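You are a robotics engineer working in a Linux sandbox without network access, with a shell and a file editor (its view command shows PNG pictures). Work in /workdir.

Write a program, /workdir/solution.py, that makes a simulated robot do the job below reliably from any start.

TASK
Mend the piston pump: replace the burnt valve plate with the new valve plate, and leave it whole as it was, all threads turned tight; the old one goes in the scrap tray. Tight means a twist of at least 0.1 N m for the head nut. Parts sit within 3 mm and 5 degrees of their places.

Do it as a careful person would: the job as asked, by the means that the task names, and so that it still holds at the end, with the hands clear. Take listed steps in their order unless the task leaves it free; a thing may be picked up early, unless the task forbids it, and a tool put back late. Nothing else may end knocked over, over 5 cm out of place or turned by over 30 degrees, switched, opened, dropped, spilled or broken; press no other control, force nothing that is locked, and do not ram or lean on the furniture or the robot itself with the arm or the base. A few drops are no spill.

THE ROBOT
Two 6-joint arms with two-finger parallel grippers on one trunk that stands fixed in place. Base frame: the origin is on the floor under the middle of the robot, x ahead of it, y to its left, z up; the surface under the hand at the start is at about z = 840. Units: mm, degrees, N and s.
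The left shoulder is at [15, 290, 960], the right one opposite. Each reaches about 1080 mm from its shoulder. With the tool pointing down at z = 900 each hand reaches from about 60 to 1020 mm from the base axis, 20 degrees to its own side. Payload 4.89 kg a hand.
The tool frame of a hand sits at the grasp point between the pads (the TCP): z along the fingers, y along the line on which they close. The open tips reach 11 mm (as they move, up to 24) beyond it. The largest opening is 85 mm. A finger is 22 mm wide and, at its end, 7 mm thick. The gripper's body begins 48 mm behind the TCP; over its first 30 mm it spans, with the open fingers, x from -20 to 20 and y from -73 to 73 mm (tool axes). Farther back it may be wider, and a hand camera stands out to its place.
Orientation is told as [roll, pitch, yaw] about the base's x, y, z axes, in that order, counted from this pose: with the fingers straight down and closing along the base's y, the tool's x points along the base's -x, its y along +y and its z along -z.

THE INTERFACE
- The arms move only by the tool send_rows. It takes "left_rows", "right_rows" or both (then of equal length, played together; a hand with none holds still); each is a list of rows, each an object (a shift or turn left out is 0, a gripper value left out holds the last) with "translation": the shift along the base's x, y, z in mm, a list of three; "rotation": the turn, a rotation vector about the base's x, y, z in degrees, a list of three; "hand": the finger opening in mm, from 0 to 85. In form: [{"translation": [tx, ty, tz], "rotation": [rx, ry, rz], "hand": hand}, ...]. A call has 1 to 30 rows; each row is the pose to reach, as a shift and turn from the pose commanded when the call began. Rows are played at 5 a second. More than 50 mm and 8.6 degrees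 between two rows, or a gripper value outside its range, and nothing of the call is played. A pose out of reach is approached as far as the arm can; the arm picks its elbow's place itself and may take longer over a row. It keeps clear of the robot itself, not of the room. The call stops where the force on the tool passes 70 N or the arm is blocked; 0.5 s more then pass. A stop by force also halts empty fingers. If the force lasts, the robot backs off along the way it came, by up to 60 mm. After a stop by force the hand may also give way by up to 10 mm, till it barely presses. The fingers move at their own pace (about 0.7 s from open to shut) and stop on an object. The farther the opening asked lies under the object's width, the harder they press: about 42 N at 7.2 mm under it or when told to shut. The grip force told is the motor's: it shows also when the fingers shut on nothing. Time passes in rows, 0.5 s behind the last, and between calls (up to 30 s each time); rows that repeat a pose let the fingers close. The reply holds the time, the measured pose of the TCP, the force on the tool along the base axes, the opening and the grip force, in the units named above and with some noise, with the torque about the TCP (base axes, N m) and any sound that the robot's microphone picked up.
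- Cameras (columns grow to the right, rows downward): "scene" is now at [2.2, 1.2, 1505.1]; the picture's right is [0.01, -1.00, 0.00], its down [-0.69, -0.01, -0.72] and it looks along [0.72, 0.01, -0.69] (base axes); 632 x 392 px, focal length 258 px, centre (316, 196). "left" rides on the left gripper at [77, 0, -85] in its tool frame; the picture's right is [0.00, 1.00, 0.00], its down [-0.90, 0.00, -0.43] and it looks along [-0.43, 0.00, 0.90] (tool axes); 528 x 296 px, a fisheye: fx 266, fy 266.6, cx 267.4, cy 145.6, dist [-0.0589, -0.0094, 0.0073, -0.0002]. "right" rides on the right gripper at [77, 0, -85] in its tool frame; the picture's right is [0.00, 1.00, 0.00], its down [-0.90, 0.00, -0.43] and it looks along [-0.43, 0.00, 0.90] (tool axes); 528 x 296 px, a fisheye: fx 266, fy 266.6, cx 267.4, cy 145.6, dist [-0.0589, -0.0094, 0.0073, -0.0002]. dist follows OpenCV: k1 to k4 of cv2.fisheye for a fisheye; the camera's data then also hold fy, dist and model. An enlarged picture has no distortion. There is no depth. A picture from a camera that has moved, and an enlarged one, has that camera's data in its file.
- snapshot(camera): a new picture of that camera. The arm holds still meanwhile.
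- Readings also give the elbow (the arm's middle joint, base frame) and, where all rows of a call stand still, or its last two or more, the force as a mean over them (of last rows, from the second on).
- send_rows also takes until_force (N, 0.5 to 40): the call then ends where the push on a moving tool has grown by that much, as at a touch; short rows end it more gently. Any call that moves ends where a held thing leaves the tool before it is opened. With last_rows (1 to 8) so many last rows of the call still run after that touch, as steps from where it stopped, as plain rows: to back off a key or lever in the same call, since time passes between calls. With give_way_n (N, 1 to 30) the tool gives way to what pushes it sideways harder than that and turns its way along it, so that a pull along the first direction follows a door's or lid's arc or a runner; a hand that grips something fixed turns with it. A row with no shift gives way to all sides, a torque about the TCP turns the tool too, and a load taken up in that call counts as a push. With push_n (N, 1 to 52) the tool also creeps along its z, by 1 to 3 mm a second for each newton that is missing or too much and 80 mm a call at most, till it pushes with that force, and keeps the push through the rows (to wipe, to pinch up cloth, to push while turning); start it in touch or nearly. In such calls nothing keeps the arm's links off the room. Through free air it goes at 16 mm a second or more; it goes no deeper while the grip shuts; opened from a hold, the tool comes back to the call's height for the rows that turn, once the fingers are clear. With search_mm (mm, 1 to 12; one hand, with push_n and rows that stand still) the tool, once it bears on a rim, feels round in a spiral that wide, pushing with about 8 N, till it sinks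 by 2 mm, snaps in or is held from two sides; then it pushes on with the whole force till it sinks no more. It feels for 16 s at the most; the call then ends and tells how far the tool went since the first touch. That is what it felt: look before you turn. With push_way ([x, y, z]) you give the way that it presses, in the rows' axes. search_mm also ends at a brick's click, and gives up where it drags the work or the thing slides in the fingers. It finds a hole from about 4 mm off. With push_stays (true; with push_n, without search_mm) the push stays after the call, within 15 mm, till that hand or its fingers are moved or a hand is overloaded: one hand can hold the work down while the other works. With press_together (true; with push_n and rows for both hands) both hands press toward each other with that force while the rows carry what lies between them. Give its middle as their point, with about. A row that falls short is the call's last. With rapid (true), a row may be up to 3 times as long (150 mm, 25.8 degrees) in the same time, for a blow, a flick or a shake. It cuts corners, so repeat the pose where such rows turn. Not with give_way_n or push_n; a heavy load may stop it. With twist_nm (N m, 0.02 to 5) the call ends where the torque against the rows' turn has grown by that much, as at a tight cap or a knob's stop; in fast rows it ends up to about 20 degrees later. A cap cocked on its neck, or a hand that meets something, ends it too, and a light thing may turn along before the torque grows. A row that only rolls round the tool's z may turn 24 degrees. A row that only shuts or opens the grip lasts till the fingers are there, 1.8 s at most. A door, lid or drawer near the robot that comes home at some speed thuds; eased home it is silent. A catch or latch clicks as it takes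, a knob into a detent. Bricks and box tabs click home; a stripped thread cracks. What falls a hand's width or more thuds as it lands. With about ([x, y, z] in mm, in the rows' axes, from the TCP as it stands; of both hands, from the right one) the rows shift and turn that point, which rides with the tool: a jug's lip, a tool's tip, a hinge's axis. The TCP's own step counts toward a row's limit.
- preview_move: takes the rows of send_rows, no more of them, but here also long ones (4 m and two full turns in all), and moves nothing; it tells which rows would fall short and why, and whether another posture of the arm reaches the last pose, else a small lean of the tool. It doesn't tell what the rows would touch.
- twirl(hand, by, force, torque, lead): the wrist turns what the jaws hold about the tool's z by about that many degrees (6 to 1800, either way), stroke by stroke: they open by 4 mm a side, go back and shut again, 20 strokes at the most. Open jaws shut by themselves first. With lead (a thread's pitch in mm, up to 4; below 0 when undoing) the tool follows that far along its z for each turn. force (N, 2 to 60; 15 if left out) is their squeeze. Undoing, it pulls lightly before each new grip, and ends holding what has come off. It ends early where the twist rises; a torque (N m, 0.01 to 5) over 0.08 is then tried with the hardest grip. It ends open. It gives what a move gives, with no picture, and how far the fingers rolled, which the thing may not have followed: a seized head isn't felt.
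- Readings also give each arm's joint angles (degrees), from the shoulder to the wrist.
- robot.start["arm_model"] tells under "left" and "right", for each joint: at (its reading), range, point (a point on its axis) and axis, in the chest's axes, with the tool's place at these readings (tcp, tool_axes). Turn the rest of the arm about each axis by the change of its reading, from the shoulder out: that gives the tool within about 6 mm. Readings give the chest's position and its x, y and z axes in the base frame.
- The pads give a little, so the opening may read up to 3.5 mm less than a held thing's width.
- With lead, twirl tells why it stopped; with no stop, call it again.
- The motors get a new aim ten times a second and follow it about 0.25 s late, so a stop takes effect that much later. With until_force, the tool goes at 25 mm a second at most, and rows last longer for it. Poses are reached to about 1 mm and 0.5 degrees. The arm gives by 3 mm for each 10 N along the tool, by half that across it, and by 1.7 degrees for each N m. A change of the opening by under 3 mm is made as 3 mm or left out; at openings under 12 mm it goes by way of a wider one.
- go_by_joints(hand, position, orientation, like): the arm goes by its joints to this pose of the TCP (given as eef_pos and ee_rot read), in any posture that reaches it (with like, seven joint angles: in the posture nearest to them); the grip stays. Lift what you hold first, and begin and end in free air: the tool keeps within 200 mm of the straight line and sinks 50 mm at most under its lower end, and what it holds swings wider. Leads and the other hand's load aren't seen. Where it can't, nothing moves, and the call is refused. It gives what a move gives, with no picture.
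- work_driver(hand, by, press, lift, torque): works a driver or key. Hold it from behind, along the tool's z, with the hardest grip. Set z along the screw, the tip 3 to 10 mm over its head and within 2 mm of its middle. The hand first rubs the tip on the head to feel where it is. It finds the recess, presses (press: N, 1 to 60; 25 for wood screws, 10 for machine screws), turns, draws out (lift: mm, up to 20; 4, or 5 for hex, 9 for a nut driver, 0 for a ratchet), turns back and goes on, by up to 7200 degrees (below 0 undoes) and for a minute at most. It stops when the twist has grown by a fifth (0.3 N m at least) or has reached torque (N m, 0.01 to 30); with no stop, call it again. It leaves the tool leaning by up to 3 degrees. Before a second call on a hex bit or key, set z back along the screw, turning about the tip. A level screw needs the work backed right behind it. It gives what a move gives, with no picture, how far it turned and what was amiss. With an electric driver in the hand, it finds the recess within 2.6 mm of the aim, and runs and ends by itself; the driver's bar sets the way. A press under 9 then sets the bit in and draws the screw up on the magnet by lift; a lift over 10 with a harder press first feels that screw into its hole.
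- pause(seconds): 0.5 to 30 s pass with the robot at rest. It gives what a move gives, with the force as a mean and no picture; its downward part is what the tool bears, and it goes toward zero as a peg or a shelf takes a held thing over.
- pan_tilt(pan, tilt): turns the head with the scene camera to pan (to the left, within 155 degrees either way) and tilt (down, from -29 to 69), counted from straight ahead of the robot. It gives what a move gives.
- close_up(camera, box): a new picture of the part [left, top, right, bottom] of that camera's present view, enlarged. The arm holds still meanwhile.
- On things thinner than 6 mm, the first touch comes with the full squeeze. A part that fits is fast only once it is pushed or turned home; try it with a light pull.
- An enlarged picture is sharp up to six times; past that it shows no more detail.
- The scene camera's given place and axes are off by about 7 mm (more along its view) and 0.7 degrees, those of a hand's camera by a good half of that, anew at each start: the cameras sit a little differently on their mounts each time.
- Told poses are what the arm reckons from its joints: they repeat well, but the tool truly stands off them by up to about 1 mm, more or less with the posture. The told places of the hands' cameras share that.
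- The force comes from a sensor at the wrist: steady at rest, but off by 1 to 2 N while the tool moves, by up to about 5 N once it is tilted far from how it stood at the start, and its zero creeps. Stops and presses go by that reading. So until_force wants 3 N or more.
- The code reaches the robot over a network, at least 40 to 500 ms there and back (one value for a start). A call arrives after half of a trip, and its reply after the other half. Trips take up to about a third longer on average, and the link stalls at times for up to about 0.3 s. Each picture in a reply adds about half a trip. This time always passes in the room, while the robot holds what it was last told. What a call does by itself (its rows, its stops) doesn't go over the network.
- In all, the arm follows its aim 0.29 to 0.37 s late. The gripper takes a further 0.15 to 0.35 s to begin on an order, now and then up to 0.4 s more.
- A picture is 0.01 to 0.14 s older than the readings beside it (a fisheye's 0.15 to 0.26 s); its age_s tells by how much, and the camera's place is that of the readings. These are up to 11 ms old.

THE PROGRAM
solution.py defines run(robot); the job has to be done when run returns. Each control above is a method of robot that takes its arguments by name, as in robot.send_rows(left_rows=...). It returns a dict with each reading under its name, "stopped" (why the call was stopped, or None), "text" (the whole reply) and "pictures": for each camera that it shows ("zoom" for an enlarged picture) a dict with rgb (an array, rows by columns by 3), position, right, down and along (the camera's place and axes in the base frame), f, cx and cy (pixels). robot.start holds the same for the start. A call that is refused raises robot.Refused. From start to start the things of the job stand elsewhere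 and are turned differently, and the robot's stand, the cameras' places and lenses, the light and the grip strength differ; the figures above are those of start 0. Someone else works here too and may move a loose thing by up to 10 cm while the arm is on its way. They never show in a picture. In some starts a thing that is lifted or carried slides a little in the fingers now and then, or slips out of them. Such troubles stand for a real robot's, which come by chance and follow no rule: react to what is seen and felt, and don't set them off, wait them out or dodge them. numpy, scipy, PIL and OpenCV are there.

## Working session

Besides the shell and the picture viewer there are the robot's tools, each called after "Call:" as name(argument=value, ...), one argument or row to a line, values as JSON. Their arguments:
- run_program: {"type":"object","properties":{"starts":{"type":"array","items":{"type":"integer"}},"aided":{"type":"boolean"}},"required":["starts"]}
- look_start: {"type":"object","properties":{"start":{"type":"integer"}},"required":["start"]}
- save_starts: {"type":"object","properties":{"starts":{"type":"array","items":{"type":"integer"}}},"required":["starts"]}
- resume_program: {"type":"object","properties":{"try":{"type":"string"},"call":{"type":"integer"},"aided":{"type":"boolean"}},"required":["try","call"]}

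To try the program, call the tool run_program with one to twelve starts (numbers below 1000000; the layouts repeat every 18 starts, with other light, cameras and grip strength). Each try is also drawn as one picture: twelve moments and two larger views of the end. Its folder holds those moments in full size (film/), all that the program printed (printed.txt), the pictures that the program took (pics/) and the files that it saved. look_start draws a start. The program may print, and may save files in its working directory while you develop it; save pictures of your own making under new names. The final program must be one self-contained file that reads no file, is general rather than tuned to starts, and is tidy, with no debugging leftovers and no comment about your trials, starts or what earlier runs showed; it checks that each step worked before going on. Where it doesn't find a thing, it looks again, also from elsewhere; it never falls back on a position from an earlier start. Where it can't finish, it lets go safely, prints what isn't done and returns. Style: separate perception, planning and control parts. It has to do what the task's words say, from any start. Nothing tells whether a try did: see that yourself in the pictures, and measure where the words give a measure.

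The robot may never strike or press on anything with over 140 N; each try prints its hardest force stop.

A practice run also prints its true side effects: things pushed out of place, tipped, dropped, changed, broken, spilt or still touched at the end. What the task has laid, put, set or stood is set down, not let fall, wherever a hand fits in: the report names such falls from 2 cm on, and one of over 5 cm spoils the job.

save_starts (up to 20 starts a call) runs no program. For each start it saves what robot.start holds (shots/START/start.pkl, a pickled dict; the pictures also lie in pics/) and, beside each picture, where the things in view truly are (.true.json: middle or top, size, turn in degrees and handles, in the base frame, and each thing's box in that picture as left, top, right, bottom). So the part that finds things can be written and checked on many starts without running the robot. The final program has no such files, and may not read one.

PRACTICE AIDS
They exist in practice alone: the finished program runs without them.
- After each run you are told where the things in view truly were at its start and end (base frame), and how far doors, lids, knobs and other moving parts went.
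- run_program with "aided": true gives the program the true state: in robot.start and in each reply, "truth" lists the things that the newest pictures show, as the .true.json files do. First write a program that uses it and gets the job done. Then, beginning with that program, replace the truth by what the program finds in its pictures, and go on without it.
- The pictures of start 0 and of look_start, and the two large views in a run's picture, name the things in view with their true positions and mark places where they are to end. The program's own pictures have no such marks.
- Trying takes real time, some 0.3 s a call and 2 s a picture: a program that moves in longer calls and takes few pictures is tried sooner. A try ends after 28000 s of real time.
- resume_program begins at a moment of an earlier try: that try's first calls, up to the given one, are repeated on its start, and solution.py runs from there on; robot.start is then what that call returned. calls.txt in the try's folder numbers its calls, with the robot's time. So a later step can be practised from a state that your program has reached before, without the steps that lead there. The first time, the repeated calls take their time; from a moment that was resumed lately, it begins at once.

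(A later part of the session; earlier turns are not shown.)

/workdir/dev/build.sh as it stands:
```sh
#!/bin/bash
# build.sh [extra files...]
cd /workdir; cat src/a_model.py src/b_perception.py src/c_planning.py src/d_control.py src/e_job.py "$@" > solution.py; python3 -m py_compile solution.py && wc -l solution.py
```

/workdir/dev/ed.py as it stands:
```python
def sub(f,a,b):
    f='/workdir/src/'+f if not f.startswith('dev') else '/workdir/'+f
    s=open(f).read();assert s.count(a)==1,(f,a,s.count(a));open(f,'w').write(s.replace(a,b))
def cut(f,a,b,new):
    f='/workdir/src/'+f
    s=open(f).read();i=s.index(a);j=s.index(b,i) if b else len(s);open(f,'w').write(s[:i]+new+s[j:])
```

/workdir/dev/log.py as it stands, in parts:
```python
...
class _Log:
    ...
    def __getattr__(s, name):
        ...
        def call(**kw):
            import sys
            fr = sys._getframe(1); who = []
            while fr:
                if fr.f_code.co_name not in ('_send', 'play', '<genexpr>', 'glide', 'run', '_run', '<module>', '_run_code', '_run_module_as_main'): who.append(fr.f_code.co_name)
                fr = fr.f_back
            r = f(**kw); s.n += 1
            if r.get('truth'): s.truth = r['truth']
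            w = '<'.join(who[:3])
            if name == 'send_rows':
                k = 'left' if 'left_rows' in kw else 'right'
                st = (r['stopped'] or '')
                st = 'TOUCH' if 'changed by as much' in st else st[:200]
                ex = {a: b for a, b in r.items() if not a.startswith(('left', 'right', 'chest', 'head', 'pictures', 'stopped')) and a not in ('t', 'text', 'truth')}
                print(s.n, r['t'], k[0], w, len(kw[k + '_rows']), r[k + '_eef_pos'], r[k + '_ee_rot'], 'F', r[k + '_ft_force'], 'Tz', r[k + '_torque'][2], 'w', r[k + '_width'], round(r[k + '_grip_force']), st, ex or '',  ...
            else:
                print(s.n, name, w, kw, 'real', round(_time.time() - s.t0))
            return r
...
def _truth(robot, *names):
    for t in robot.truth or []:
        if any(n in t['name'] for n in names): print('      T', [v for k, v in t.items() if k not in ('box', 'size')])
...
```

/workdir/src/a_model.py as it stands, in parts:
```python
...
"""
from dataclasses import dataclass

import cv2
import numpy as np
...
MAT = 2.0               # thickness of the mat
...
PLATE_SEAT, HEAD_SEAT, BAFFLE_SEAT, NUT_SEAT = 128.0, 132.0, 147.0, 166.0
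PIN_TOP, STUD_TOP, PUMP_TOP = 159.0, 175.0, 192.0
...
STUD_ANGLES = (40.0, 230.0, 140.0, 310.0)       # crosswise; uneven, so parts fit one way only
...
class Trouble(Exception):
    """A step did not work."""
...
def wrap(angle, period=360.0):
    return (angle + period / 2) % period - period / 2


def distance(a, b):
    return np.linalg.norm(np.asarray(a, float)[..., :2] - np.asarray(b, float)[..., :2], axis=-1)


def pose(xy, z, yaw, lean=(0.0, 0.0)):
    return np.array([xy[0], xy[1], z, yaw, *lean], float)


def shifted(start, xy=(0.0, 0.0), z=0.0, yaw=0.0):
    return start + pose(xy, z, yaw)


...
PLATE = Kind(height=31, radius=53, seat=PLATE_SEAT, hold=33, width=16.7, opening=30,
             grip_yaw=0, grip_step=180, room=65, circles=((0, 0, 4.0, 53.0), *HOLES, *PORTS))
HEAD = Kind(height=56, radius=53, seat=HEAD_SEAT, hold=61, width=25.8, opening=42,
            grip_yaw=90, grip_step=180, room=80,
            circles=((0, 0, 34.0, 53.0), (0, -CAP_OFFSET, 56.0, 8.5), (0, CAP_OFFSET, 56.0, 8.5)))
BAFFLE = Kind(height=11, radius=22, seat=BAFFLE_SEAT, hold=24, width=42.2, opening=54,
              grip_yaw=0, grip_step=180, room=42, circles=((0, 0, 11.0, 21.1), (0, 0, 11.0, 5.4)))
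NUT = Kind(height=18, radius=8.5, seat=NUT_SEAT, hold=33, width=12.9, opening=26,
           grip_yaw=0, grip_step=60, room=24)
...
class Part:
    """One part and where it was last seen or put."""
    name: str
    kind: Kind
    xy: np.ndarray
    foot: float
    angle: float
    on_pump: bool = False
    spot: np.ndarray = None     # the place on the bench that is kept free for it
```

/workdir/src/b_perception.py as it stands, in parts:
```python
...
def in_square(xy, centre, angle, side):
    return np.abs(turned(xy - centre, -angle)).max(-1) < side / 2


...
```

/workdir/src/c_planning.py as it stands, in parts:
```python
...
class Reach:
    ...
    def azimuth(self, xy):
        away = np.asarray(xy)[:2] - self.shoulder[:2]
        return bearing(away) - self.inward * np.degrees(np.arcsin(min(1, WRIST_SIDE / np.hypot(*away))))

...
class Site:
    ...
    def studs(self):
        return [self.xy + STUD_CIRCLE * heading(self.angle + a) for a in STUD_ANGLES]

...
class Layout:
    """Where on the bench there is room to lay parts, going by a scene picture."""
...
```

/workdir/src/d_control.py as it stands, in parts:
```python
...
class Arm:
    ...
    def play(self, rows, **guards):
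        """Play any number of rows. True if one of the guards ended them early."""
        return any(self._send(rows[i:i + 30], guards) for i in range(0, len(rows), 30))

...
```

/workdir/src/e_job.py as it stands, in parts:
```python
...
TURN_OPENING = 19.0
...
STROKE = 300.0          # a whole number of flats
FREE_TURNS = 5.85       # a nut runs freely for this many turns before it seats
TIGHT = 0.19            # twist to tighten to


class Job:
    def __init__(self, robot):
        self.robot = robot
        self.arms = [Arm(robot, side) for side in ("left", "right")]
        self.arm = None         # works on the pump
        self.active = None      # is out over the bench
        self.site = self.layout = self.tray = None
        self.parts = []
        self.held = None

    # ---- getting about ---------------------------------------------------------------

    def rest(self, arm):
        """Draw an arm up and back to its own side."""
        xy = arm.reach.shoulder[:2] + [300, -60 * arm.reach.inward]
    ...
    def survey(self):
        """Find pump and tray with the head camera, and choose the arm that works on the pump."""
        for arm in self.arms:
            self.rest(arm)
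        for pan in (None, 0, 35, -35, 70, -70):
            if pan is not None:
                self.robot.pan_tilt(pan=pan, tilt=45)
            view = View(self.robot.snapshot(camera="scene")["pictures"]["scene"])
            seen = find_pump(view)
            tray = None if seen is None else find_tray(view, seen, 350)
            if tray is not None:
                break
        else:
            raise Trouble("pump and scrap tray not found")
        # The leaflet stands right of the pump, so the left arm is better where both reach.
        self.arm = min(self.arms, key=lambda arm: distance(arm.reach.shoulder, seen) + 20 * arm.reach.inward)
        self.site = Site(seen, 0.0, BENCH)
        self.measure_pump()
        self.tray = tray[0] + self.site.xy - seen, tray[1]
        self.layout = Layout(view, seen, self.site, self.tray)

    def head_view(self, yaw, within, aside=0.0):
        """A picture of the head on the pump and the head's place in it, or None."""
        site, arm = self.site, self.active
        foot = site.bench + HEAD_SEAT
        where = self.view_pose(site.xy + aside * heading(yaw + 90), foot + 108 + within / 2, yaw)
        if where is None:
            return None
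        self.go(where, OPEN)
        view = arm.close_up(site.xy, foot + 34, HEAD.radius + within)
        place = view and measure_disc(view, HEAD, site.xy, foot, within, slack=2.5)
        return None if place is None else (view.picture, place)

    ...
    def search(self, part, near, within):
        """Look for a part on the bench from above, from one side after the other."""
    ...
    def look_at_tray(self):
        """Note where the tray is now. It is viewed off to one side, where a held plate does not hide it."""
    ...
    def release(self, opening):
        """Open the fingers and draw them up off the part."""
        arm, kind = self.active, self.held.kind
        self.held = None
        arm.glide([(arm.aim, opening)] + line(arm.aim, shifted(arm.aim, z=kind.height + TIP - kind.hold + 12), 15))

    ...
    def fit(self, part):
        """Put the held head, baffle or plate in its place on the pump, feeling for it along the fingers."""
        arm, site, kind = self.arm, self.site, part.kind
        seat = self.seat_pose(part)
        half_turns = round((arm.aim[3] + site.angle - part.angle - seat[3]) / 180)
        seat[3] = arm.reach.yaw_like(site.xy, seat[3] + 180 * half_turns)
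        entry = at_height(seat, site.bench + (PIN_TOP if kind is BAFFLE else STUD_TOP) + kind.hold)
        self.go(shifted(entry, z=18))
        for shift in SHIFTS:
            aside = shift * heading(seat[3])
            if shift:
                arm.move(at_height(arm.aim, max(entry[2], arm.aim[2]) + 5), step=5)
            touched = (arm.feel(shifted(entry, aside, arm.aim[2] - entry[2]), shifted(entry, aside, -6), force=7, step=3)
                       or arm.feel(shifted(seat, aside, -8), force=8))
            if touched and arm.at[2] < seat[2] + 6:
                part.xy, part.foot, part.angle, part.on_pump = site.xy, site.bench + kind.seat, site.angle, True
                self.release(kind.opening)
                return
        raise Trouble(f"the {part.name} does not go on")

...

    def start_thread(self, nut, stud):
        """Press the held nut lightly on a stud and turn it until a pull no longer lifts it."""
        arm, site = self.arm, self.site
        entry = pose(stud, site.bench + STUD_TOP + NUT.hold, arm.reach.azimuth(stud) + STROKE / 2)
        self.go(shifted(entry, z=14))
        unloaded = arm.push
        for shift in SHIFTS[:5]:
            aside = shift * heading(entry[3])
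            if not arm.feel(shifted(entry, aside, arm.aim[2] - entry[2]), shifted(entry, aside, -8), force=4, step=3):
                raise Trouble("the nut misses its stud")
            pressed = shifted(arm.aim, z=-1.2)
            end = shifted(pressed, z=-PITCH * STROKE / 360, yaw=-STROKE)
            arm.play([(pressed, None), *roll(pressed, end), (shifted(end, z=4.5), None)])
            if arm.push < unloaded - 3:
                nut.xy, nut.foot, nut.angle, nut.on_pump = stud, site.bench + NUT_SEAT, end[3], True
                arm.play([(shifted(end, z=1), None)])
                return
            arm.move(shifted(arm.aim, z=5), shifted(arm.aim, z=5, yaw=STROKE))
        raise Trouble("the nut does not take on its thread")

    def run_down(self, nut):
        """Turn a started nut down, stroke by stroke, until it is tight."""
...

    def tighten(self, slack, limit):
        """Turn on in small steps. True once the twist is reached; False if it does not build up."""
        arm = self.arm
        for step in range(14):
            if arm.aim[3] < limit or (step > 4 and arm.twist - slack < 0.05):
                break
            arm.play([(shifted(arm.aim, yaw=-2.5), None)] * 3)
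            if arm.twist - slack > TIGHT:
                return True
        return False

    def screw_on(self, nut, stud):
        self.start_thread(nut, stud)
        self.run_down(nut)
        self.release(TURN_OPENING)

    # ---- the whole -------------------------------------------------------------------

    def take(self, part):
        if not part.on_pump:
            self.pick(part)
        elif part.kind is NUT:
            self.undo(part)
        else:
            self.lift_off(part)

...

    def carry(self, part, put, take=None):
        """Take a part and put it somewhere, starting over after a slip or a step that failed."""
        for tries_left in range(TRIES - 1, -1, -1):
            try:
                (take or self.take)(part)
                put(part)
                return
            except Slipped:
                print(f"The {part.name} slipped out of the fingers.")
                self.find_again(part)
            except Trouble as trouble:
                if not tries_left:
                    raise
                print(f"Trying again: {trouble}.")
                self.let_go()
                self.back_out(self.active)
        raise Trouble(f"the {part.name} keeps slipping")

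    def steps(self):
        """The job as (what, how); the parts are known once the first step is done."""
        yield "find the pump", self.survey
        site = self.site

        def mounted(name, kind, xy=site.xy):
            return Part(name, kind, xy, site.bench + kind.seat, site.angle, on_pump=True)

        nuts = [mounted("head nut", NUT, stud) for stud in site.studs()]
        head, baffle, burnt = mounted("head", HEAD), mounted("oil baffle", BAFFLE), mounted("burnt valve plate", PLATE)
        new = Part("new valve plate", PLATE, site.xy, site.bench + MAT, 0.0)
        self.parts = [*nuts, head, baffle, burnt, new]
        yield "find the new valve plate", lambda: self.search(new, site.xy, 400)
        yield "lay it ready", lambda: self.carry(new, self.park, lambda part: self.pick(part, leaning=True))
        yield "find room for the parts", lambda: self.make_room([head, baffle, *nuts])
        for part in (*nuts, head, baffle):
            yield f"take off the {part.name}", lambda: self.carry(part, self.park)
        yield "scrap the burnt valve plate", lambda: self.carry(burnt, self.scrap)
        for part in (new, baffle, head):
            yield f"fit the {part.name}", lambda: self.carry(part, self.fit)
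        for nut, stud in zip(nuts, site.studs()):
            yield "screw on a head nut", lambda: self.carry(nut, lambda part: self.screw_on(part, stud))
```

```bash
cd /workdir && sed -n '/calibrate/,$p' runs/020_start12/printed.txt | cut -c1-170 | sed -E 's/F \[[^]]*\]//'
```

```text
    calibrate [972.0] -> [[-1.17, 1.24, -3.35, 0.64, 0.22, -0.17, 0.0], [725.15, -100.24, 0.08], 0.09] 0.3s
18 32.6 r move<travel<go 11 [689.1, -100.3, 1068.6] [-0.2, 0.1, 0.1]  Tz 0.01 w 3.0 0   real 30
19 33.7 r move<feel_head<measure_pump 1 [689.1, -100.4, 1061.2] [-0.2, 0.1, 0.1]  Tz 0.02 w 3.0 0   real 31
20 35.6 r feel<feel_head<measure_pump 5 [689.4, -100.3, 1037.8] [0.3, 0.1, 0.1]  Tz -0.01 w 3.0 0   real 32
21 37.6 r feel<feel_head<measure_pump 11 [689.0, -100.2, 1030.6] [0.3, 0.1, 0.1]  Tz 0.02 w 4.2 0 TOUCH  real 42
    measure_disc [[725.15, -100.24], 971.8, 6] -> [725.0, -100.14, 0.35] 0.0s
    measure_disc [[725.15, -100.24], 971.8, 6] -> [725.15, -100.29, 0.06] 0.0s
    measure_disc [[725.15, -100.24], 971.8, 6] -> [725.18, -100.21, -0.07] 0.0s
    measure_disc [[725.15, -100.24], 971.8, 6] -> [725.16, -100.12, 0.21] 0.0s
    measure_disc [[725.15, -100.24], 971.8, 6] -> [725.14, -100.22, 0.2] 0.0s
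    measure_disc [[725.15, -100.24], 971.8, 6] -> [725.18, -100.42, -0.09] 0.0s
    calibrate [971.8] -> [[-1.17, 1.13, -3.17, 0.63, 0.22, -0.18, 0.0], [725.15, -100.24, 0.09], 0.09] 0.4s
22 41.5 r move<travel<go 12 [781.1, -29.9, 1076.5] [0.3, 0.1, 90.3]  Tz -0.01 w 4.2 0   real 57
23 snapshot snapshot<look_at_tray {'camera': 'right'} real 58
    find_tray [[550.65, -30.24], 130] -> [[543.65, -26.74], 0.0, True] 0.0s
24 46.2 r move<travel<go 14 [758.7, -72.3, 1066.7] [0.1, -0.1, -0.1]  Tz 0.01 w 19.4 0   real 61
25 48.1 r feel 5 [758.5, -72.1, 1043.2] [0.0, -0.1, -0.1]  Tz 0.01 w 19.4 0   real 62
26 49.6 r fingers<clasp 1 [758.5, -72.0, 1043.3] [0.0, -0.1, -0.1]  Tz 0.01 w 12.9 24   real 66
UNDO
27 51.1 r  3 [758.6, -72.0, 1043.3] [0.1, -0.1, 2.3]  Tz -0.1 w 13.3 24   real 72
28 52.5 r  3 [758.6, -72.0, 1043.3] [0.1, -0.1, 4.9]  Tz -0.1 w 13.3 23   real 77
29 54.0 r  3 [758.6, -72.0, 1043.3] [0.0, -0.1, 7.4]  Tz -0.08 w 13.3 24   real 83
30 55.5 r  3 [758.6, -72.0, 1043.3] [0.0, -0.1, 10.1]  Tz -0.03 w 13.3 24   real 88
31 57.0 r  3 [758.6, -72.0, 1043.3] [0.0, -0.2, 12.3]  Tz -0.01 w 13.3 24   real 93
32 58.5 r  3 [758.6, -72.0, 1043.3] [0.1, 0.0, 14.9]  Tz 0.0 w 13.3 24   real 96
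33 60.0 r  3 [758.6, -72.0, 1043.3] [0.0, -0.1, 17.5]  Tz -0.01 w 12.9 24   real 98
34 61.5 r  3 [758.6, -72.0, 1043.3] [0.0, -0.1, 20.1]  Tz 0.0 w 12.9 23   real 100
35 62.9 r  3 [758.6, -72.0, 1043.3] [0.0, -0.1, 22.7]  Tz 0.0 w 12.9 23   real 102
36 64.4 r  3 [758.6, -72.0, 1043.4] [0.0, -0.1, 24.9]  Tz -0.01 w 12.9 24   real 104
37 65.9 r  3 [758.7, -72.1, 1043.6] [0.0, -0.1, 85.1]  Tz 0.0 w 12.9 24   real 107
REDO
38 70.2 r  20 [758.6, -72.0, 1043.3] [0.0, -0.1, 8.4]  Tz -0.05 w 12.9 24 stopped in row 14 (right hand): the torque grew by the amount asked; the comma
39 71.7 r tighten 3 [758.6, -72.0, 1043.3] [0.0, -0.1, 6.1]  Tz 0.11 w 12.9 24   real 122
40 73.2 r tighten 3 [758.6, -72.0, 1043.3] [0.0, -0.1, 3.6]  Tz 0.11 w 12.9 24   real 127
41 74.7 r tighten 3 [758.6, -72.0, 1043.3] [0.0, -0.1, 1.2]  Tz 0.15 w 13.3 23   real 133
42 76.2 r tighten 3 [758.6, -72.0, 1043.3] [0.0, -0.1, -1.2]  Tz 0.15 w 13.3 24   real 138
43 77.7 r tighten 3 [758.6, -72.0, 1043.3] [0.0, -0.1, -3.5]  Tz 0.18 w 13.3 23   real 144
44 79.2 r tighten 3 [758.6, -72.0, 1043.3] [0.0, -0.1, -6.0]  Tz 0.21 w 13.7 24   real 149
True
45 80.7 r fingers 1 [758.6, -71.9, 1043.3] [0.0, -0.1, -6.6]  Tz 0.0 w 18.6 0   real 153
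46 snapshot  {'camera': 'right'} real 153
      T ['head nut', [697.0, -134.0, 1015.0], -180.0, 0, [1006.0, 1024.0]]
      T ['head nut', [753.0, -134.0, 1015.0], -180.0, 0, [1006.0, 1024.0]]
      T ['head nut', [759.0, -72.0, 1015.0], 178.0, 0, [1006.0, 1024.0]]
      T ['head nut', [691.0, -72.0, 1015.0], -180.0, 0, [1006.0, 1024.0]]
47 82.1 r  1 [758.5, -71.9, 1043.3] [0.0, -0.1, -0.5]  Tz 0.02 w 18.6 0   real 154
48 83.6 r fingers 1 [758.5, -72.0, 1043.4] [0.0, -0.1, -0.6]  Tz -0.04 w 13.3 24   real 158
UNDO
49 85.1 r  3 [758.5, -72.0, 1043.4] [0.0, -0.1, 1.7]  Tz -0.1 w 13.3 24   real 163
50 86.5 r  3 [758.5, -72.0, 1043.4] [0.0, -0.1, 4.2]  Tz -0.09 w 13.3 24   real 169
51 88.0 r  3 [758.5, -72.0, 1043.4] [-0.1, -0.1, 6.8]  Tz -0.09 w 13.3 24   real 175
52 89.5 r  3 [758.5, -72.0, 1043.4] [0.0, -0.1, 9.5]  Tz -0.05 w 13.3 24   real 181
53 91.0 r  3 [758.5, -72.0, 1043.4] [0.0, -0.1, 12.0]  Tz -0.02 w 13.3 23   real 188
54 92.5 r  3 [758.5, -72.0, 1043.4] [0.0, -0.1, 14.6]  Tz -0.02 w 13.3 25   real 192
55 94.0 r  3 [758.5, -72.0, 1043.4] [0.0, -0.1, 17.1]  Tz 0.0 w 13.3 24   real 194
56 95.5 r  3 [758.5, -72.0, 1043.4] [0.0, -0.1, 19.5]  Tz -0.01 w 13.3 24   real 197
57 97.0 r  3 [758.5, -72.0, 1043.4] [0.0, -0.1, 22.1]  Tz 0.0 w 13.3 24   real 199
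58 98.5 r  3 [758.6, -72.0, 1043.4] [0.0, -0.1, 24.7]  Tz -0.01 w 13.3 24   real 202
59 99.9 r  3 [758.6, -72.0, 1043.4] [0.0, -0.1, 26.9]  Tz -0.01 w 13.3 24   real 204
60 101.4 r  3 [758.6, -72.0, 1043.4] [0.0, -0.1, 29.4]  Tz 0.01 w 13.3 24   real 207
61 102.9 r  3 [758.6, -72.0, 1043.4] [0.0, -0.1, 32.0]  Tz -0.01 w 13.3 24   real 210
62 104.4 r  3 [758.6, -72.0, 1043.5] [0.0, -0.1, 34.6]  Tz -0.01 w 13.3 24   real 212
63 106.0 r release 3 [758.4, -71.9, 1064.6] [0.0, -0.1, 34.6]  Tz -0.01 w 19.4 0   real 214
64 snapshot  {'camera': 'right'} real 215
      T ['head nut', [697.0, -134.0, 1015.0], -180.0, 0, [1006.0, 1024.0]]
      T ['head nut', [753.0, -134.0, 1015.0], -180.0, 0, [1006.0, 1024.0]]
      T ['head nut', [759.0, -72.0, 1015.0], -146.0, 0, [1006.0, 1024.0]]
      T ['head nut', [691.0, -72.0, 1015.0], -180.0, 0, [1006.0, 1024.0]]
65 109.9 r move<travel<go 13 [696.7, -134.0, 1066.7] [0.0, -0.1, 0.1]  Tz 0.01 w 19.4 0   real 217
66 111.8 r feel 5 [697.6, -133.9, 1042.7] [0.0, -0.1, 0.1]  Tz 0.01 w 19.4 0   real 219
67 113.7 r fingers<clasp 1 [697.4, -133.8, 1042.9] [0.0, -0.1, 0.1]  Tz 0.01 w 12.9 24   real 222
OVER
68 115.2 r  3 [697.4, -133.9, 1042.9] [0.0, -0.1, -1.8]  Tz 0.17 w 13.3 24   real 228
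69 116.7 r  3 [697.4, -133.9, 1042.9] [0.0, -0.1, -4.4]  Tz 0.2 w 13.3 24   real 233
70 118.2 r  3 [697.4, -133.9, 1042.9] [0.0, -0.1, -6.9]  Tz 0.17 w 13.7 24   real 239
71 119.7 r  3 [697.4, -133.9, 1042.9] [0.0, -0.1, -9.4]  Tz 0.16 w 13.7 24   real 245
72 121.2 r  3 [697.4, -134.0, 1042.9] [-0.1, -0.1, -11.8]  Tz 0.16 w 14.1 24   real 250
73 122.7 r  3 [697.4, -134.0, 1042.9] [-0.1, -0.1, -14.4]  Tz 0.18 w 14.1 24   real 255
74 124.2 r  3 [697.4, -134.0, 1042.9] [-0.1, -0.1, -16.8]  Tz 0.16 w 14.4 24   real 260
75 125.6 r  3 [697.4, -134.1, 1042.9] [-0.1, -0.1, -19.4]  Tz 0.13 w 14.4 24   real 265
76 127.1 r  3 [697.3, -134.1, 1042.9] [-0.1, -0.1, -22.0]  Tz 0.13 w 14.8 24   real 270
77 128.6 r  3 [697.3, -134.1, 1042.9] [-0.1, -0.1, -24.4]  Tz 0.11 w 14.8 24   real 274
78 130.1 r  3 [697.3, -134.1, 1042.9] [-0.1, -0.1, -26.9]  Tz 0.1 w 14.8 24   real 278
79 131.6 r  3 [697.3, -134.2, 1042.9] [-0.1, -0.1, -29.5]  Tz 0.09 w 14.8 23   real 283
80 133.1 r  3 [697.3, -134.2, 1042.9] [-0.1, -0.1, -32.1]  Tz 0.08 w 14.8 24   real 287
81 134.6 r  3 [697.2, -134.2, 1042.9] [-0.1, -0.1, -34.7]  Tz 0.07 w 14.8 24   real 293
82 136.1 r  3 [697.2, -134.2, 1042.9] [-0.1, -0.1, -37.3]  Tz 0.05 w 14.8 24   real 298
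83 137.5 r  3 [697.2, -134.2, 1042.9] [-0.1, -0.1, -39.5]  Tz 0.03 w 14.8 24   real 303
84 139.0 r  3 [697.2, -134.2, 1042.9] [-0.1, -0.1, -42.0]  Tz 0.02 w 14.8 24   real 307
85 140.5 r  3 [697.1, -134.3, 1042.9] [-0.1, -0.1, -44.6]  Tz 0.0 w 14.8 24   real 312
86 142.0 r  3 [697.1, -134.3, 1042.9] [-0.1, -0.1, -47.3]  Tz -0.01 w 14.4 24   real 317
87 143.5 r  3 [697.1, -134.3, 1042.9] [-0.1, -0.1, -49.9]  Tz -0.04 w 14.4 24   real 321
88 145.0 r  3 [697.1, -134.3, 1042.9] [-0.1, -0.1, -52.4]  Tz -0.04 w 14.1 24   real 327
89 146.4 r  3 [697.1, -134.3, 1042.9] [-0.1, -0.1, -54.6]  Tz -0.06 w 14.1 24   real 331
90 147.9 r  3 [697.1, -134.5, 1043.0] [-0.1, -0.1, -57.5]  Tz -0.08 w 13.7 24   real 336
91 149.4 r  3 [697.1, -134.6, 1043.0] [-0.1, -0.1, -59.7]  Tz -0.1 w 13.3 24   real 341
92 151.1 r release 3 [697.1, -133.9, 1064.8] [-0.1, -0.1, -59.7]  Tz 0.01 w 19.8 0   real 345
93 snapshot  {'camera': 'right'} real 346
      T ['head nut', [697.0, -134.0, 1015.0], 177.0, 0, [1006.0, 1024.0]]
      T ['head nut', [753.0, -134.0, 1015.0], -180.0, 0, [1006.0, 1024.0]]
      T ['head nut', [759.0, -72.0, 1015.0], -146.0, 0, [1006.0, 1024.0]]
      T ['head nut', [691.0, -72.0, 1015.0], -180.0, 0, [1006.0, 1024.0]]
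```

```bash
cd /workdir && cat > /tmp/e6.py <<'EOF'
import sys;sys.path.insert(0,'/workdir/dev')
from ed import *
sub('a_model.py','from dataclasses import dataclass\n','from dataclasses import dataclass\nfrom functools import partial\n')
sub('a_model.py','''    xy: np.ndarray
    foot: float
    angle: float
    on_pump: bool = False
''','''    xy: np.ndarray = None
    foot: float = 0.0
    angle: float = 0.0
    on_pump: bool = False
    home: np.ndarray = None     # its place on the pump
''')
sub('e_job.py','''TIGHT = 0.19            # twist to tighten to
''','''TIGHT = 0.185           # twist to tighten to ...
TIGHT_ENOUGH = 0.13     # ... and the least that will do where the fingers cannot pass on that much
''')
sub('e_job.py','''        self.parts = []
        self.held = None
''','''        self.held = None
        self.nuts = [Part("head nut", NUT) for _ in STUD_ANGLES]
        self.head, self.baffle = Part("head", HEAD), Part("oil baffle", BAFFLE)
        self.burnt, self.new = Part("burnt valve plate", PLATE), Part("new valve plate", PLATE)
        self.parts = [*self.nuts, self.head, self.baffle, self.burnt, self.new]
''')
sub('e_job.py','''        self.layout = Layout(view, seen, self.site, self.tray)
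''','''        self.layout = Layout(view, seen, self.site, self.tray)
        for part, home in zip(self.parts, self.site.studs() + [self.site.xy] * 4):
            part.home = home
            self.note_mounted(part)

    def note_mounted(self, part):
        part.xy, part.foot, part.angle = part.home, self.site.bench + part.kind.seat, self.site.angle
        part.on_pump = True

    def find_new_plate(self):
        self.new.on_pump, self.new.foot = False, self.site.bench + MAT
        self.search(self.new, self.site.xy, 400)
''')
sub('e_job.py','''                part.xy, part.foot, part.angle, part.on_pump = site.xy, site.bench + kind.seat, site.angle, True
''','''                self.note_mounted(part)
''')
sub('e_job.py','''                nut.xy, nut.foot, nut.angle, nut.on_pump = stud, site.bench + NUT_SEAT, end[3], True
''','''                self.note_mounted(nut)
                nut.angle = end[3]
''')
sub('e_job.py','def start_thread(self, nut, stud):','def start_thread(self, nut):')
sub('e_job.py','entry = pose(stud, site.bench + STUD_TOP + NUT.hold, arm.reach.azimuth(stud) + STROKE / 2)','entry = pose(nut.home, site.bench + STUD_TOP + NUT.hold, arm.reach.azimuth(nut.home) + STROKE / 2)')
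sub('e_job.py','on a stud and turn','on its stud and turn')
cut('e_job.py','    def tighten','    # ---- the whole','''    def tighten(self, slack, limit):
        """Turn on in small steps until the twist is reached or the fingers yield. True if the nut is tight."""
        arm, twists = self.arm, [0.0, 0.0]
        while len(twists) < 16 and arm.aim[3] > limit and arm.width < NUT.width + 1:
            arm.play([(shifted(arm.aim, yaw=-2.5), None)] * 3)
            twists.append(arm.twist - slack)
            if min(twists[-2:]) > TIGHT_ENOUGH and twists[-1] > TIGHT:
                break
            if len(twists) > 6 and twists[-1] < 0.05:
                return False
        return sorted(twists)[-2] > TIGHT_ENOUGH

    def screw_on(self, nut):
        self.start_thread(nut)
        self.run_down(nut)
        self.release(TURN_OPENING)

''')
cut('e_job.py','    def steps(self)',None,'''    def inspect(self):
        """Look that the burnt plate lies in the tray and that the head sits in its place."""
        site = self.site
        self.search(self.burnt, self.tray[0], 150)
        self.look_at_tray()
        if not in_square(self.burnt.xy, *self.tray, TRAY_SIDE - PLATE.radius):
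            raise Trouble("the burnt plate lies outside the tray")
        views = (self.head_view(self.arm.reach.azimuth(site.xy) + turn, 18) for turn in (0, -60, 60))
        found = next(filter(None, views), None)
        if found is None or distance(found[1], site.xy) > 3 or abs(wrap(found[1][2] - site.angle)) > 5:
            raise Trouble("the head is not in its place")

    def withdraw(self):
        """Let go of what is held and take the hand away from the bench."""
        for step in (self.let_go, lambda: self.active and self.rest(self.active)):
            try:
                step()
            except (Trouble, self.robot.Refused) as trouble:
                print(f"While withdrawing: {trouble}.")

    def steps(self):
        """The job as a list of (what, how)."""
        def moves(verb, parts, put, take=self.take):
            return [(f"{verb} the {part.name}", partial(self.carry, part, take, put)) for part in parts]

        return [("find the pump", self.survey),
                ("find the new valve plate", self.find_new_plate),
                *moves("lay ready", [self.new], self.park, partial(self.pick, leaning=True)),
                ("find room for the parts", partial(self.make_room, [self.head, self.baffle, *self.nuts])),
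                *moves("take off", [*self.nuts, self.head, self.baffle], self.park),
                *moves("scrap", [self.burnt], self.scrap),
                *moves("fit", [self.new, self.baffle, self.head], self.fit),
                *moves("screw on", self.nuts, self.screw_on),
                ("inspect the work", self.inspect)]


def run(robot):
    job = Job(robot)
    steps = job.steps()
    try:
        while steps:
            steps[0][1]()
            steps.pop(0)
        print("The pump is mended.")
    except (Trouble, robot.Refused) as trouble:
        print(f"Stopped: {trouble}. Not done: {'; '.join(what for what, _ in steps)}.")
    job.withdraw()
''')
sub('e_job.py','def carry(self, part, put, take=None):','def carry(self, part, take, put):')
sub('e_job.py','(take or self.take)(part)','take(part)')
EOF
python3 /tmp/e6.py
cat > dev/full.py <<'EOF'
_run=run
def run(robot):
    robot=_Log(robot)
    st=Job.steps
    def steps(self):
        def w(what,how):
            def f():
                print('==',what);how()
                if 'find' not in what: _truth(robot,'valve','oil','pad','nut','tray')
            return f
        return [(a,w(a,b)) for a,b in st(self)]
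    Job.steps=steps
    try: _run(robot)
    finally: Job.steps=st
EOF
sed -i "s/st = 'TOUCH' if/st = 'TWIST' if 'torque grew' in st else 'TOUCH' if/" dev/log.py
dev/build.sh dev/log.py dev/full.py
```

```text
1346 solution.py
```

Call:
run_program(
  starts=[13,0,2,8],
  aided=true,
)

```text
start 13: the program ran to its end; ended at 602 s after 206 calls; force stops 0; side effects: none; picture: runs/021_start13/film.png
truly, at the start (base frame, mm): valve plate middle [989.0, 527.0, 857.0], turned -106.0 degrees; pad head middle [795.0, 230.0, 1000.0], turned -135.0 degrees; head nut middle [799.0, 186.0, 1015.0], turned -135.0 degrees; head nut middle [839.0, 226.0, 1015.0], turned -135.0 degrees; head nut middle [799.0, 274.0, 1015.0], turned -135.0 degrees; head nut middle [752.0, 226.0, 1015.0], turned -135.0 degrees; burnt valve plate middle [795.0, 230.0, 983.0], turned -135.0 degrees; scrap top [613.0, 154.0, 846.0], turned -135.0 degrees; vice jaw middle [459.0, -92.0, 910.0], slid to 0.0 (shut 0.0, open 80.0); vice screw bar middle [407.0, -145.0, 886.0], turned to 0.0 degrees (shut 0.0, open 200.0); scrap tray middle [613.0, 154.0, 856.0], turned -135.0 degrees
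truly, at the end (base frame, mm): valve plate middle [795.0, 229.0, 983.0], turned -135.0 degrees; oil baffle middle [795.0, 229.0, 992.0], turned -135.0 degrees; pad head middle [845.0, 347.0, 878.0], turned -135.0 degrees; head nut middle [700.0, -95.0, 849.0], turned -64.0 degrees; head nut middle [836.0, 75.0, 849.0], turned -64.0 degrees; head nut middle [806.0, 35.0, 849.0], turned -64.0 degrees; head nut middle [491.0, 120.0, 849.0], turned -65.0 degrees; burnt valve plate middle [612.0, 151.0, 861.0], turned -135.0 degrees; scrap top [613.0, 154.0, 846.0], turned -135.0 degrees
truly, parts that move: vice jaw slides from 0 (shut) to 80 (open) mm: 0 at the start, 0 to 0 on the way, 0 at the end; vice screw bar turns from 0 (shut) to 200 (open) degrees: 0 at the start, 0 to 0 on the way, 0 at the end; spare ring pliers grip turns from 0 (shut) to 9 (open) degrees: -0 at the start, -0 to -0 on the way, -0 at the end
e 0.0s
190 576.4 l move<travel<go 14 [776.8, 332.6, 1078.2] [0.0, 0.1, 118.9] F [-0.4, 0.2, 0.2] Tz -0.02 w 85.1 0   real 796
191 snapshot snapshot<search<find_again {'camera': 'left'} real 797
192 close_up close_up<measure<search {'camera': 'left', 'box': [151, 22, 271, 142]} real 798
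    measure_disc [[846.4, 348.4], 841.6, 12, 85.67] -> None 0.0s
193 close_up close_up<measure<search {'camera': 'left', 'box': [373, 0, 478, 105]} real 798
    measure_disc [[633.4, 154.9], 841.6, 12, 85.67] -> None 0.0s
194 close_up close_up<measure<search {'camera': 'left', 'box': [250, 0, 376, 126]} real 799
    measure_disc [[768.4, 235.9], 841.6, 12, 85.67] -> None 0.0s
195 close_up close_up<measure<search {'camera': 'left', 'box': [230, 49, 351, 170]} real 800
    measure_disc [[742.9, 333.4], 841.6, 12, 85.67] -> None 0.0s
196 582.7 l move<travel<go 17 [775.1, 212.2, 1078.8] [-0.1, -0.1, -121.3] F [-0.2, 0.3, 0.0] Tz -0.01 w 85.1 0   real 804
197 snapshot snapshot<search<find_again {'camera': 'left'} real 804
198 close_up close_up<measure<search {'camera': 'left', 'box': [212, 56, 333, 177]} real 805
    measure_disc [[766.9, 186.4], 841.6, 12, 85.67] -> None 0.0s
199 close_up close_up<measure<search {'camera': 'left', 'box': [126, 0, 244, 118]} real 806
    measure_disc [[726.4, 324.4], 841.6, 12, 85.67] -> None 0.0s
200 close_up close_up<measure<search {'camera': 'left', 'box': [151, 133, 249, 231]} real 806
    measure_disc [[628.9, 157.9], 841.6, 12, 85.67] -> None 0.0s
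201 close_up close_up<measure<search {'camera': 'left', 'box': [222, 152, 324, 254]} real 807
    measure_disc [[700.9, 75.4], 841.6, 12, 85.67] -> None 0.0s
202 590.6 l move<travel<go 30 [775.0, 212.0, 1078.6] [0.0, -0.2, 115.0] F [0.2, -0.1, 0.5] Tz -0.01 w 85.1 0   real 813
203 594.6 l move<travel<go 11 [743.7, 289.6, 1078.6] [0.0, -0.2, 163.6] F [-0.2, 0.1, -0.3] Tz -0.02 w 85.1 0   real 815
204 snapshot snapshot<search<find_again {'camera': 'left'} real 816
205 close_up close_up<measure<search {'camera': 'left', 'box': [134, 0, 253, 119]} real 817
    measure_disc [[846.4, 349.9], 841.6, 12, 85.67] -> [845.7, 348.92, 44.55] 0.0s
Trying again: the head is out of reach.
Trying again: the head is out of reach.
Stopped: the head is out of reach. Not done: fit the head; screw on the head nut; screw on the head nut; screw on the head nut; screw on the head nut; inspect the work.
206 601.4 l move<travel<rest 23 [359.6, 479.8, 1290.3] [0.0, -0.1, 37.6] F [0.0, -0.3, 0.7] Tz -0.01 w 85.1 0   real 821

start 0: the program ran to its end; ended at 1075 s after 342 calls; force stops 0; side effects: none; picture: runs/021_start0/film.png
truly, at the start (base frame, mm): valve plate middle [935.0, -65.0, 857.0], turned -164.0 degrees; pad head middle [725.0, -100.0, 1000.0], turned 180.0 degrees; head nut middle [697.0, -134.0, 1015.0], turned -180.0 degrees; head nut middle [753.0, -134.0, 1015.0], turned -180.0 degrees; head nut middle [691.0, -72.0, 1015.0], turned -180.0 degrees; scrap top [542.0, -25.0, 846.0], turned 180.0 degrees; scrap tray middle [542.0, -25.0, 856.0], turned 180.0 degrees; vice jaw middle [260.0, -90.0, 910.0], slid to 0.0 (shut 0.0, open 80.0); piston pump leaflet middle [760.0, -375.0, 947.0], turned 178.0 degrees
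truly, at the end (base frame, mm): valve plate middle [725.0, -100.0, 983.0], turned -180.0 degrees; pad head middle [726.0, -100.0, 1000.0], turned 180.0 degrees; head nut middle [697.0, -134.0, 1015.0], turned 98.0 degrees; head nut middle [753.0, -134.0, 1015.0], turned 74.0 degrees; head nut middle [759.0, -72.0, 1015.0], turned 32.0 degrees; head nut middle [691.0, -72.0, 1015.0], turned 31.0 degrees; burnt valve plate middle [544.0, -26.0, 861.0], turned -90.0 degrees; scrap top [542.0, -25.0, 846.0], turned -180.0 degrees
truly, parts that move: vice jaw slides from 0 (shut) to 80 (open) mm: 0 at the start, 0 to 0 on the way, 0 at the end; spare ring pliers grip turns from 0 (shut) to 9 (open) degrees: -0 at the start, -0 to -0 on the way, -0 at the end; vice screw bar turns from 0 (shut) to 200 (open) degrees: 0 at the start, 0 to 0 on the way, 0 at the end; left carton flap turns from 0 (shut) to 190 (open) degrees: 100 at the start, 100 to 100 on the way, 100 at the end
0.19 w 12.9 42   real 1526
334 1057.5 r release<screw_on<carry 3 [753.1, -133.8, 1066.9] [0.1, -0.2, 73.3] F [-0.2, 1.3, -0.6] Tz -0.02 w 19.0 0   real 1529
      T ['valve plate', [725.0, -100.0, 983.0], -180.0, 0, [968.0, 999.0]]
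      T ['oil baffle', [725.0, -100.0, 992.0], 180.0, 0, [987.0, 998.0]]
      T ['pad head', [726.0, -100.0, 1000.0], 180.0, 0, [972.0, 1028.0]]
      T ['head nut', [697.0, -134.0, 1015.0], 98.0, 0, [1006.0, 1024.0]]
      T ['head nut', [753.0, -134.0, 1015.0], 74.0, 0, [1006.0, 1024.0]]
      T ['head nut', [759.0, -72.0, 1015.0], 32.0, 0, [1006.0, 1024.0]]
      T ['head nut', [691.0, -72.0, 1015.0], 31.0, 0, [1006.0, 1024.0]]
      T ['burnt valve plate', [544.0, -26.0, 861.0], -90.0, 0, [846.0, 877.0]]
      T ['scrap tray', [542.0, -25.0, 856.0], -180.0, 0, [842.0, 870.0]]
== inspect the work
335 1061.0 r move<travel<go 13 [606.3, 5.1, 1079.2] [0.0, -0.2, 26.9] F [0.2, 0.6, 0.1] Tz 0.0 w 85.3 0   real 1532
336 snapshot snapshot<search<inspect {'camera': 'right'} real 1533
337 close_up close_up<measure<search {'camera': 'right', 'box': [207, 0, 333, 126]} real 1534
    measure_disc [[544.06, -27.23], 846.1, 12, 0.17] -> [543.65, -27.11, 90.32] 0.0s
338 1065.4 r move<travel<go 13 [773.6, -25.4, 1077.3] [0.1, -0.2, 90.2] F [-0.1, 1.3, -0.2] Tz 0.0 w 85.3 0   real 1537
339 snapshot snapshot<look_at_tray<inspect {'camera': 'right'} real 1537
    find_tray [[543.56, -26.23], 130] -> [[542.56, -25.73], 90.0, True] 0.0s
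340 1068.4 r move<travel<go 8 [749.2, -93.6, 1088.6] [0.1, 0.1, 15.5] F [0.1, 0.7, 0.2] Tz -0.01 w 85.3 0   real 1539
341 close_up close_up<head_view<inspect {'camera': 'right', 'box': [174, 0, 372, 198]} real 1540
    measure_disc [[725.06, -99.73], 972.1, 18] -> [725.63, -99.94, -1.2] 0.0s
      T ['valve plate', [725.0, -100.0, 983.0], -180.0, 0, [968.0, 999.0]]
      T ['pad head', [726.0, -100.0, 1000.0], 180.0, 0, [972.0, 1028.0]]
      T ['head nut', [697.0, -134.0, 1015.0], 98.0, 0, [1006.0, 1024.0]]
      T ['head nut', [753.0, -134.0, 1015.0], 74.0, 0, [1006.0, 1024.0]]
      T ['head nut', [759.0, -72.0, 1015.0], 32.0, 0, [1006.0, 1024.0]]
      T ['head nut', [691.0, -72.0, 1015.0], 31.0, 0, [1006.0, 1024.0]]
      T ['burnt valve plate', [544.0, -26.0, 861.0], -90.0, 0, [846.0, 877.0]]
      T ['scrap tray', [542.0, -25.0, 856.0], -180.0, 0, [842.0, 870.0]]
The pump is mended.
342 1074.5 r move<travel<rest 23 [359.7, -479.3, 1289.5] [0.0, 0.1, -37.2] F [-0.6, 1.6, -0.7] Tz -0.02 w 85.3 0   real 1545

start 2: the program ran to its end; ended at 1010 s after 337 calls; force stops 0; side effects: none; picture: runs/021_start2/film.png
truly, at the start (base frame, mm): valve plate middle [896.0, -18.0, 857.0], turned 178.0 degrees; pad head middle [725.0, 0.0, 1000.0], turned 180.0 degrees; head nut middle [697.0, -34.0, 1015.0], turned 180.0 degrees; head nut middle [753.0, -34.0, 1015.0], turned 180.0 degrees; head nut middle [759.0, 28.0, 1015.0], turned 180.0 degrees; head nut middle [691.0, 28.0, 1015.0], turned 180.0 degrees; burnt valve plate middle [725.0, 0.0, 983.0], turned 180.0 degrees; scrap top [542.0, 75.0, 846.0], turned 180.0 degrees; piston pump leaflet middle [752.0, -272.0, 947.0], turned -160.0 degrees; vice jaw middle [260.0, 10.0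, 910.0], slid to 0.0 (shut 0.0, open 80.0)
truly, at the end (base frame, mm): valve plate middle [724.0, 0.0, 983.0], turned 180.0 degrees; pad head middle [725.0, -1.0, 1000.0], turned 180.0 degrees; head nut middle [697.0, -34.0, 1015.0], turned 55.0 degrees; head nut middle [753.0, -34.0, 1015.0], turned 112.0 degrees; head nut middle [759.0, 28.0, 1015.0], turned 58.0 degrees; head nut middle [691.0, 28.0, 1015.0], turned 115.0 degrees; burnt valve plate middle [541.0, 78.0, 861.0], turned 90.0 degrees; scrap top [542.0, 75.0, 846.0], turned 180.0 degrees; left carton flap middle [613.0, -775.0, 1081.0], turned to 100.0 degrees (shut 0.0, open 190.0)
truly, parts that move: vice jaw slides from 0 (shut) to 80 (open) mm: 0 at the start, 0 to 0 on the way, 0 at the end; left carton flap turns from 0 (shut) to 190 (open) degrees: 100 at the start, 100 to 100 on the way, 100 at the end; spare ring pliers grip turns from 0 (shut) to 9 (open) degrees: -0 at the start, -0 to -0 on the way, -0 at the end; vice screw bar turns from 0 (shut) to 200 (open) degrees: 0 at the start, 0 to 0 on the way, 0 at the end
0.1, 48.8] F [0.0, -0.9, -0.7] Tz 0.19 w 13.3 30   real 1456
329 994.3 l release<screw_on<carry 3 [753.1, -34.2, 1064.3] [0.0, 0.1, 48.3] F [-0.1, -0.9, -0.9] Tz 0.0 w 19.0 0   real 1459
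      T ['valve plate', [724.0, 0.0, 983.0], 180.0, 0, [968.0, 999.0]]
      T ['oil baffle', [724.0, 0.0, 992.0], 180.0, 0, [987.0, 998.0]]
      T ['pad head', [725.0, -1.0, 1000.0], 180.0, 0, [972.0, 1028.0]]
      T ['head nut', [697.0, -34.0, 1015.0], 55.0, 0, [1006.0, 1024.0]]
      T ['head nut', [753.0, -34.0, 1015.0], 112.0, 0, [1006.0, 1024.0]]
      T ['head nut', [759.0, 28.0, 1015.0], 58.0, 0, [1006.0, 1024.0]]
      T ['head nut', [691.0, 28.0, 1015.0], 115.0, 0, [1006.0, 1024.0]]
      T ['burnt valve plate', [541.0, 78.0, 861.0], 90.0, 0, [846.0, 877.0]]
      T ['scrap tray', [542.0, 75.0, 856.0], 180.0, 0, [842.0, 870.0]]
== inspect the work
330 997.7 l move<travel<go 13 [605.5, 51.0, 1077.6] [-0.1, -0.2, -22.3] F [0.0, -1.0, -0.3] Tz 0.0 w 84.7 0   real 1462
331 snapshot snapshot<search<inspect {'camera': 'left'} real 1462
332 close_up close_up<measure<search {'camera': 'left', 'box': [204, 0, 331, 127]} real 1463
    measure_disc [[537.96, 78.22], 845.1, 12, -0.32] -> [538.03, 78.77, 269.9] 0.0s
333 1001.5 l move<travel<go 13 [770.6, 76.6, 1075.9] [-0.2, -0.2, -90.1] F [-0.2, -1.1, 0.0] Tz 0.0 w 85.3 0   real 1466
334 snapshot snapshot<look_at_tray<inspect {'camera': 'left'} real 1466
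    find_tray [[540.46, 77.72], 130] -> [[542.46, 76.72], 90.0, True] 0.0s
335 1004.1 l move<travel<go 8 [747.6, -9.6, 1088.3] [0.0, -0.1, -22.7] F [0.0, -0.4, 0.0] Tz -0.01 w 85.3 0   real 1468
336 close_up close_up<head_view<inspect {'camera': 'left', 'box': [165, 0, 367, 202]} real 1469
    measure_disc [[724.96, -0.28], 971.1, 18] -> [724.37, -1.25, -0.04] 0.0s
      T ['valve plate', [724.0, 0.0, 983.0], 180.0, 0, [968.0, 999.0]]
      T ['pad head', [725.0, -1.0, 1000.0], 180.0, 0, [972.0, 1028.0]]
      T ['head nut', [697.0, -34.0, 1015.0], 55.0, 0, [1006.0, 1024.0]]
      T ['head nut', [753.0, -34.0, 1015.0], 112.0, 0, [1006.0, 1024.0]]
      T ['head nut', [759.0, 28.0, 1015.0], 58.0, 0, [1006.0, 1024.0]]
      T ['head nut', [691.0, 28.0, 1015.0], 115.0, 0, [1006.0, 1024.0]]
      T ['burnt valve plate', [541.0, 78.0, 861.0], 90.0, 0, [846.0, 877.0]]
      T ['scrap tray', [542.0, 75.0, 856.0], 180.0, 0, [842.0, 870.0]]
The pump is mended.
337 1010.3 l move<travel<rest 25 [360.5, 480.0, 1290.1] [0.0, 0.0, 37.3] F [0.2, -0.9, -0.6] Tz -0.01 w 84.7 0   real 1474

start 8: the program ran to its end; ended at 1098 s after 355 calls; force stops 0; side effects: none; picture: runs/021_start8/film.png
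truly, at the start (base frame, mm): valve plate middle [787.0, 34.0, 857.0], turned -3.0 degrees; pad head middle [775.0, -100.0, 1000.0], turned 180.0 degrees; head nut middle [747.0, -134.0, 1015.0], turned 180.0 degrees; head nut middle [803.0, -134.0, 1015.0], turned 180.0 degrees; head nut middle [809.0, -72.0, 1015.0], turned 180.0 degrees; head nut middle [741.0, -72.0, 1015.0], turned 180.0 degrees; burnt valve plate middle [775.0, -100.0, 983.0], turned 180.0 degrees; scrap top [592.0, -25.0, 846.0], turned 180.0 degrees; vice jaw middle [310.0, -90.0, 910.0], slid to 0.0 (shut 0.0, open 80.0); vice screw bar middle [235.0, -90.0, 886.0], turned to 0.0 degrees (shut 0.0, open 200.0)
truly, at the end (base frame, mm): valve plate middle [775.0, -100.0, 983.0], turned -180.0 degrees; pad head middle [775.0, -100.0, 1000.0], turned -179.0 degrees; head nut middle [747.0, -134.0, 1015.0], turned -27.0 degrees; head nut middle [803.0, -134.0, 1015.0], turned 89.0 degrees; head nut middle [809.0, -72.0, 1015.0], turned 16.0 degrees; head nut middle [741.0, -72.0, 1015.0], turned 35.0 degrees; burnt valve plate middle [593.0, -25.0, 861.0], turned -180.0 degrees; scrap top [592.0, -25.0, 846.0], turned 180.0 degrees
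truly, parts that move: vice jaw slides from 0 (shut) to 80 (open) mm: 0 at the start, 0 to 0 on the way, 0 at the end; vice screw bar turns from 0 (shut) to 200 (open) degrees: 0 at the start, 0 to 0 on the way, 0 at the end; spare ring pliers grip turns from 0 (shut) to 9 (open) degrees: -0 at the start, -0 to -0 on the way, -0 at the end; left carton flap turns from 0 (shut) to 190 (open) degrees: 100 at the start, 100 to 100 on the way, 100 at the end
w 13.3 29   real 1582
347 1078.9 r release<screw_on<carry 3 [803.0, -133.6, 1063.3] [0.1, 0.0, -92.8] F [0.4, 0.1, -1.4] Tz -0.03 w 19.1 0   real 1586
      T ['valve plate', [775.0, -100.0, 983.0], -180.0, 0, [968.0, 999.0]]
      T ['oil baffle', [775.0, -100.0, 992.0], -179.0, 0, [987.0, 998.0]]
      T ['pad head', [775.0, -100.0, 1000.0], -179.0, 0, [972.0, 1028.0]]
      T ['head nut', [747.0, -134.0, 1015.0], -27.0, 0, [1006.0, 1024.0]]
      T ['head nut', [803.0, -134.0, 1015.0], 89.0, 0, [1006.0, 1024.0]]
      T ['head nut', [809.0, -72.0, 1015.0], 16.0, 0, [1006.0, 1024.0]]
      T ['head nut', [741.0, -72.0, 1015.0], 35.0, 0, [1006.0, 1024.0]]
      T ['burnt valve plate', [593.0, -25.0, 861.0], -180.0, 0, [846.0, 877.0]]
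      T ['scrap tray', [592.0, -25.0, 856.0], 180.0, 0, [842.0, 870.0]]
== inspect the work
348 1083.1 r move<travel<go 17 [654.8, 4.0, 1078.2] [-0.2, -0.1, 25.1] F [0.3, 0.1, -1.1] Tz -0.01 w 85.3 0   real 1590
349 snapshot snapshot<search<inspect {'camera': 'right'} real 1591
350 close_up close_up<measure<search {'camera': 'right', 'box': [205, 0, 328, 123]} real 1592
    measure_disc [[592.23, -24.8], 845.0, 12, 0.71] -> [591.45, -24.73, 0.79] 0.0s
351 1087.6 r move<travel<go 13 [588.7, 204.9, 1075.8] [-0.2, 0.0, 0.8] F [0.2, -0.6, -0.6] Tz -0.03 w 85.3 0   real 1594
352 snapshot snapshot<look_at_tray<inspect {'camera': 'right'} real 1595
    find_tray [[591.73, -25.3], 130] -> [[592.23, -21.8], 90.0, True] 0.0s
353 1091.5 r move<travel<go 13 [798.8, -94.2, 1088.2] [0.1, 0.1, 14.3] F [0.2, 0.4, -0.8] Tz 0.0 w 85.3 0   real 1598
354 close_up close_up<head_view<inspect {'camera': 'right', 'box': [169, 0, 361, 192]} real 1598
    measure_disc [[774.73, -100.3], 971.0, 18] -> [775.05, -99.66, 0.18] 0.0s
      T ['valve plate', [775.0, -100.0, 983.0], -180.0, 0, [968.0, 999.0]]
      T ['pad head', [775.0, -100.0, 1000.0], -179.0, 0, [972.0, 1028.0]]
      T ['head nut', [747.0, -134.0, 1015.0], -27.0, 0, [1006.0, 1024.0]]
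      T ['head nut', [803.0, -134.0, 1015.0], 89.0, 0, [1006.0, 1024.0]]
      T ['head nut', [809.0, -72.0, 1015.0], 16.0, 0, [1006.0, 1024.0]]
      T ['head nut', [741.0, -72.0, 1015.0], 35.0, 0, [1006.0, 1024.0]]
      T ['burnt valve plate', [593.0, -25.0, 861.0], -180.0, 0, [846.0, 877.0]]
      T ['scrap tray', [592.0, -25.0, 856.0], 180.0, 0, [842.0, 870.0]]
The pump is mended.
355 1097.6 r move<travel<rest 24 [359.6, -478.9, 1289.6] [0.2, -0.1, -37.2] F [0.4, 0.4, -0.9] Tz -0.02 w 85.3 0   real 1603
```

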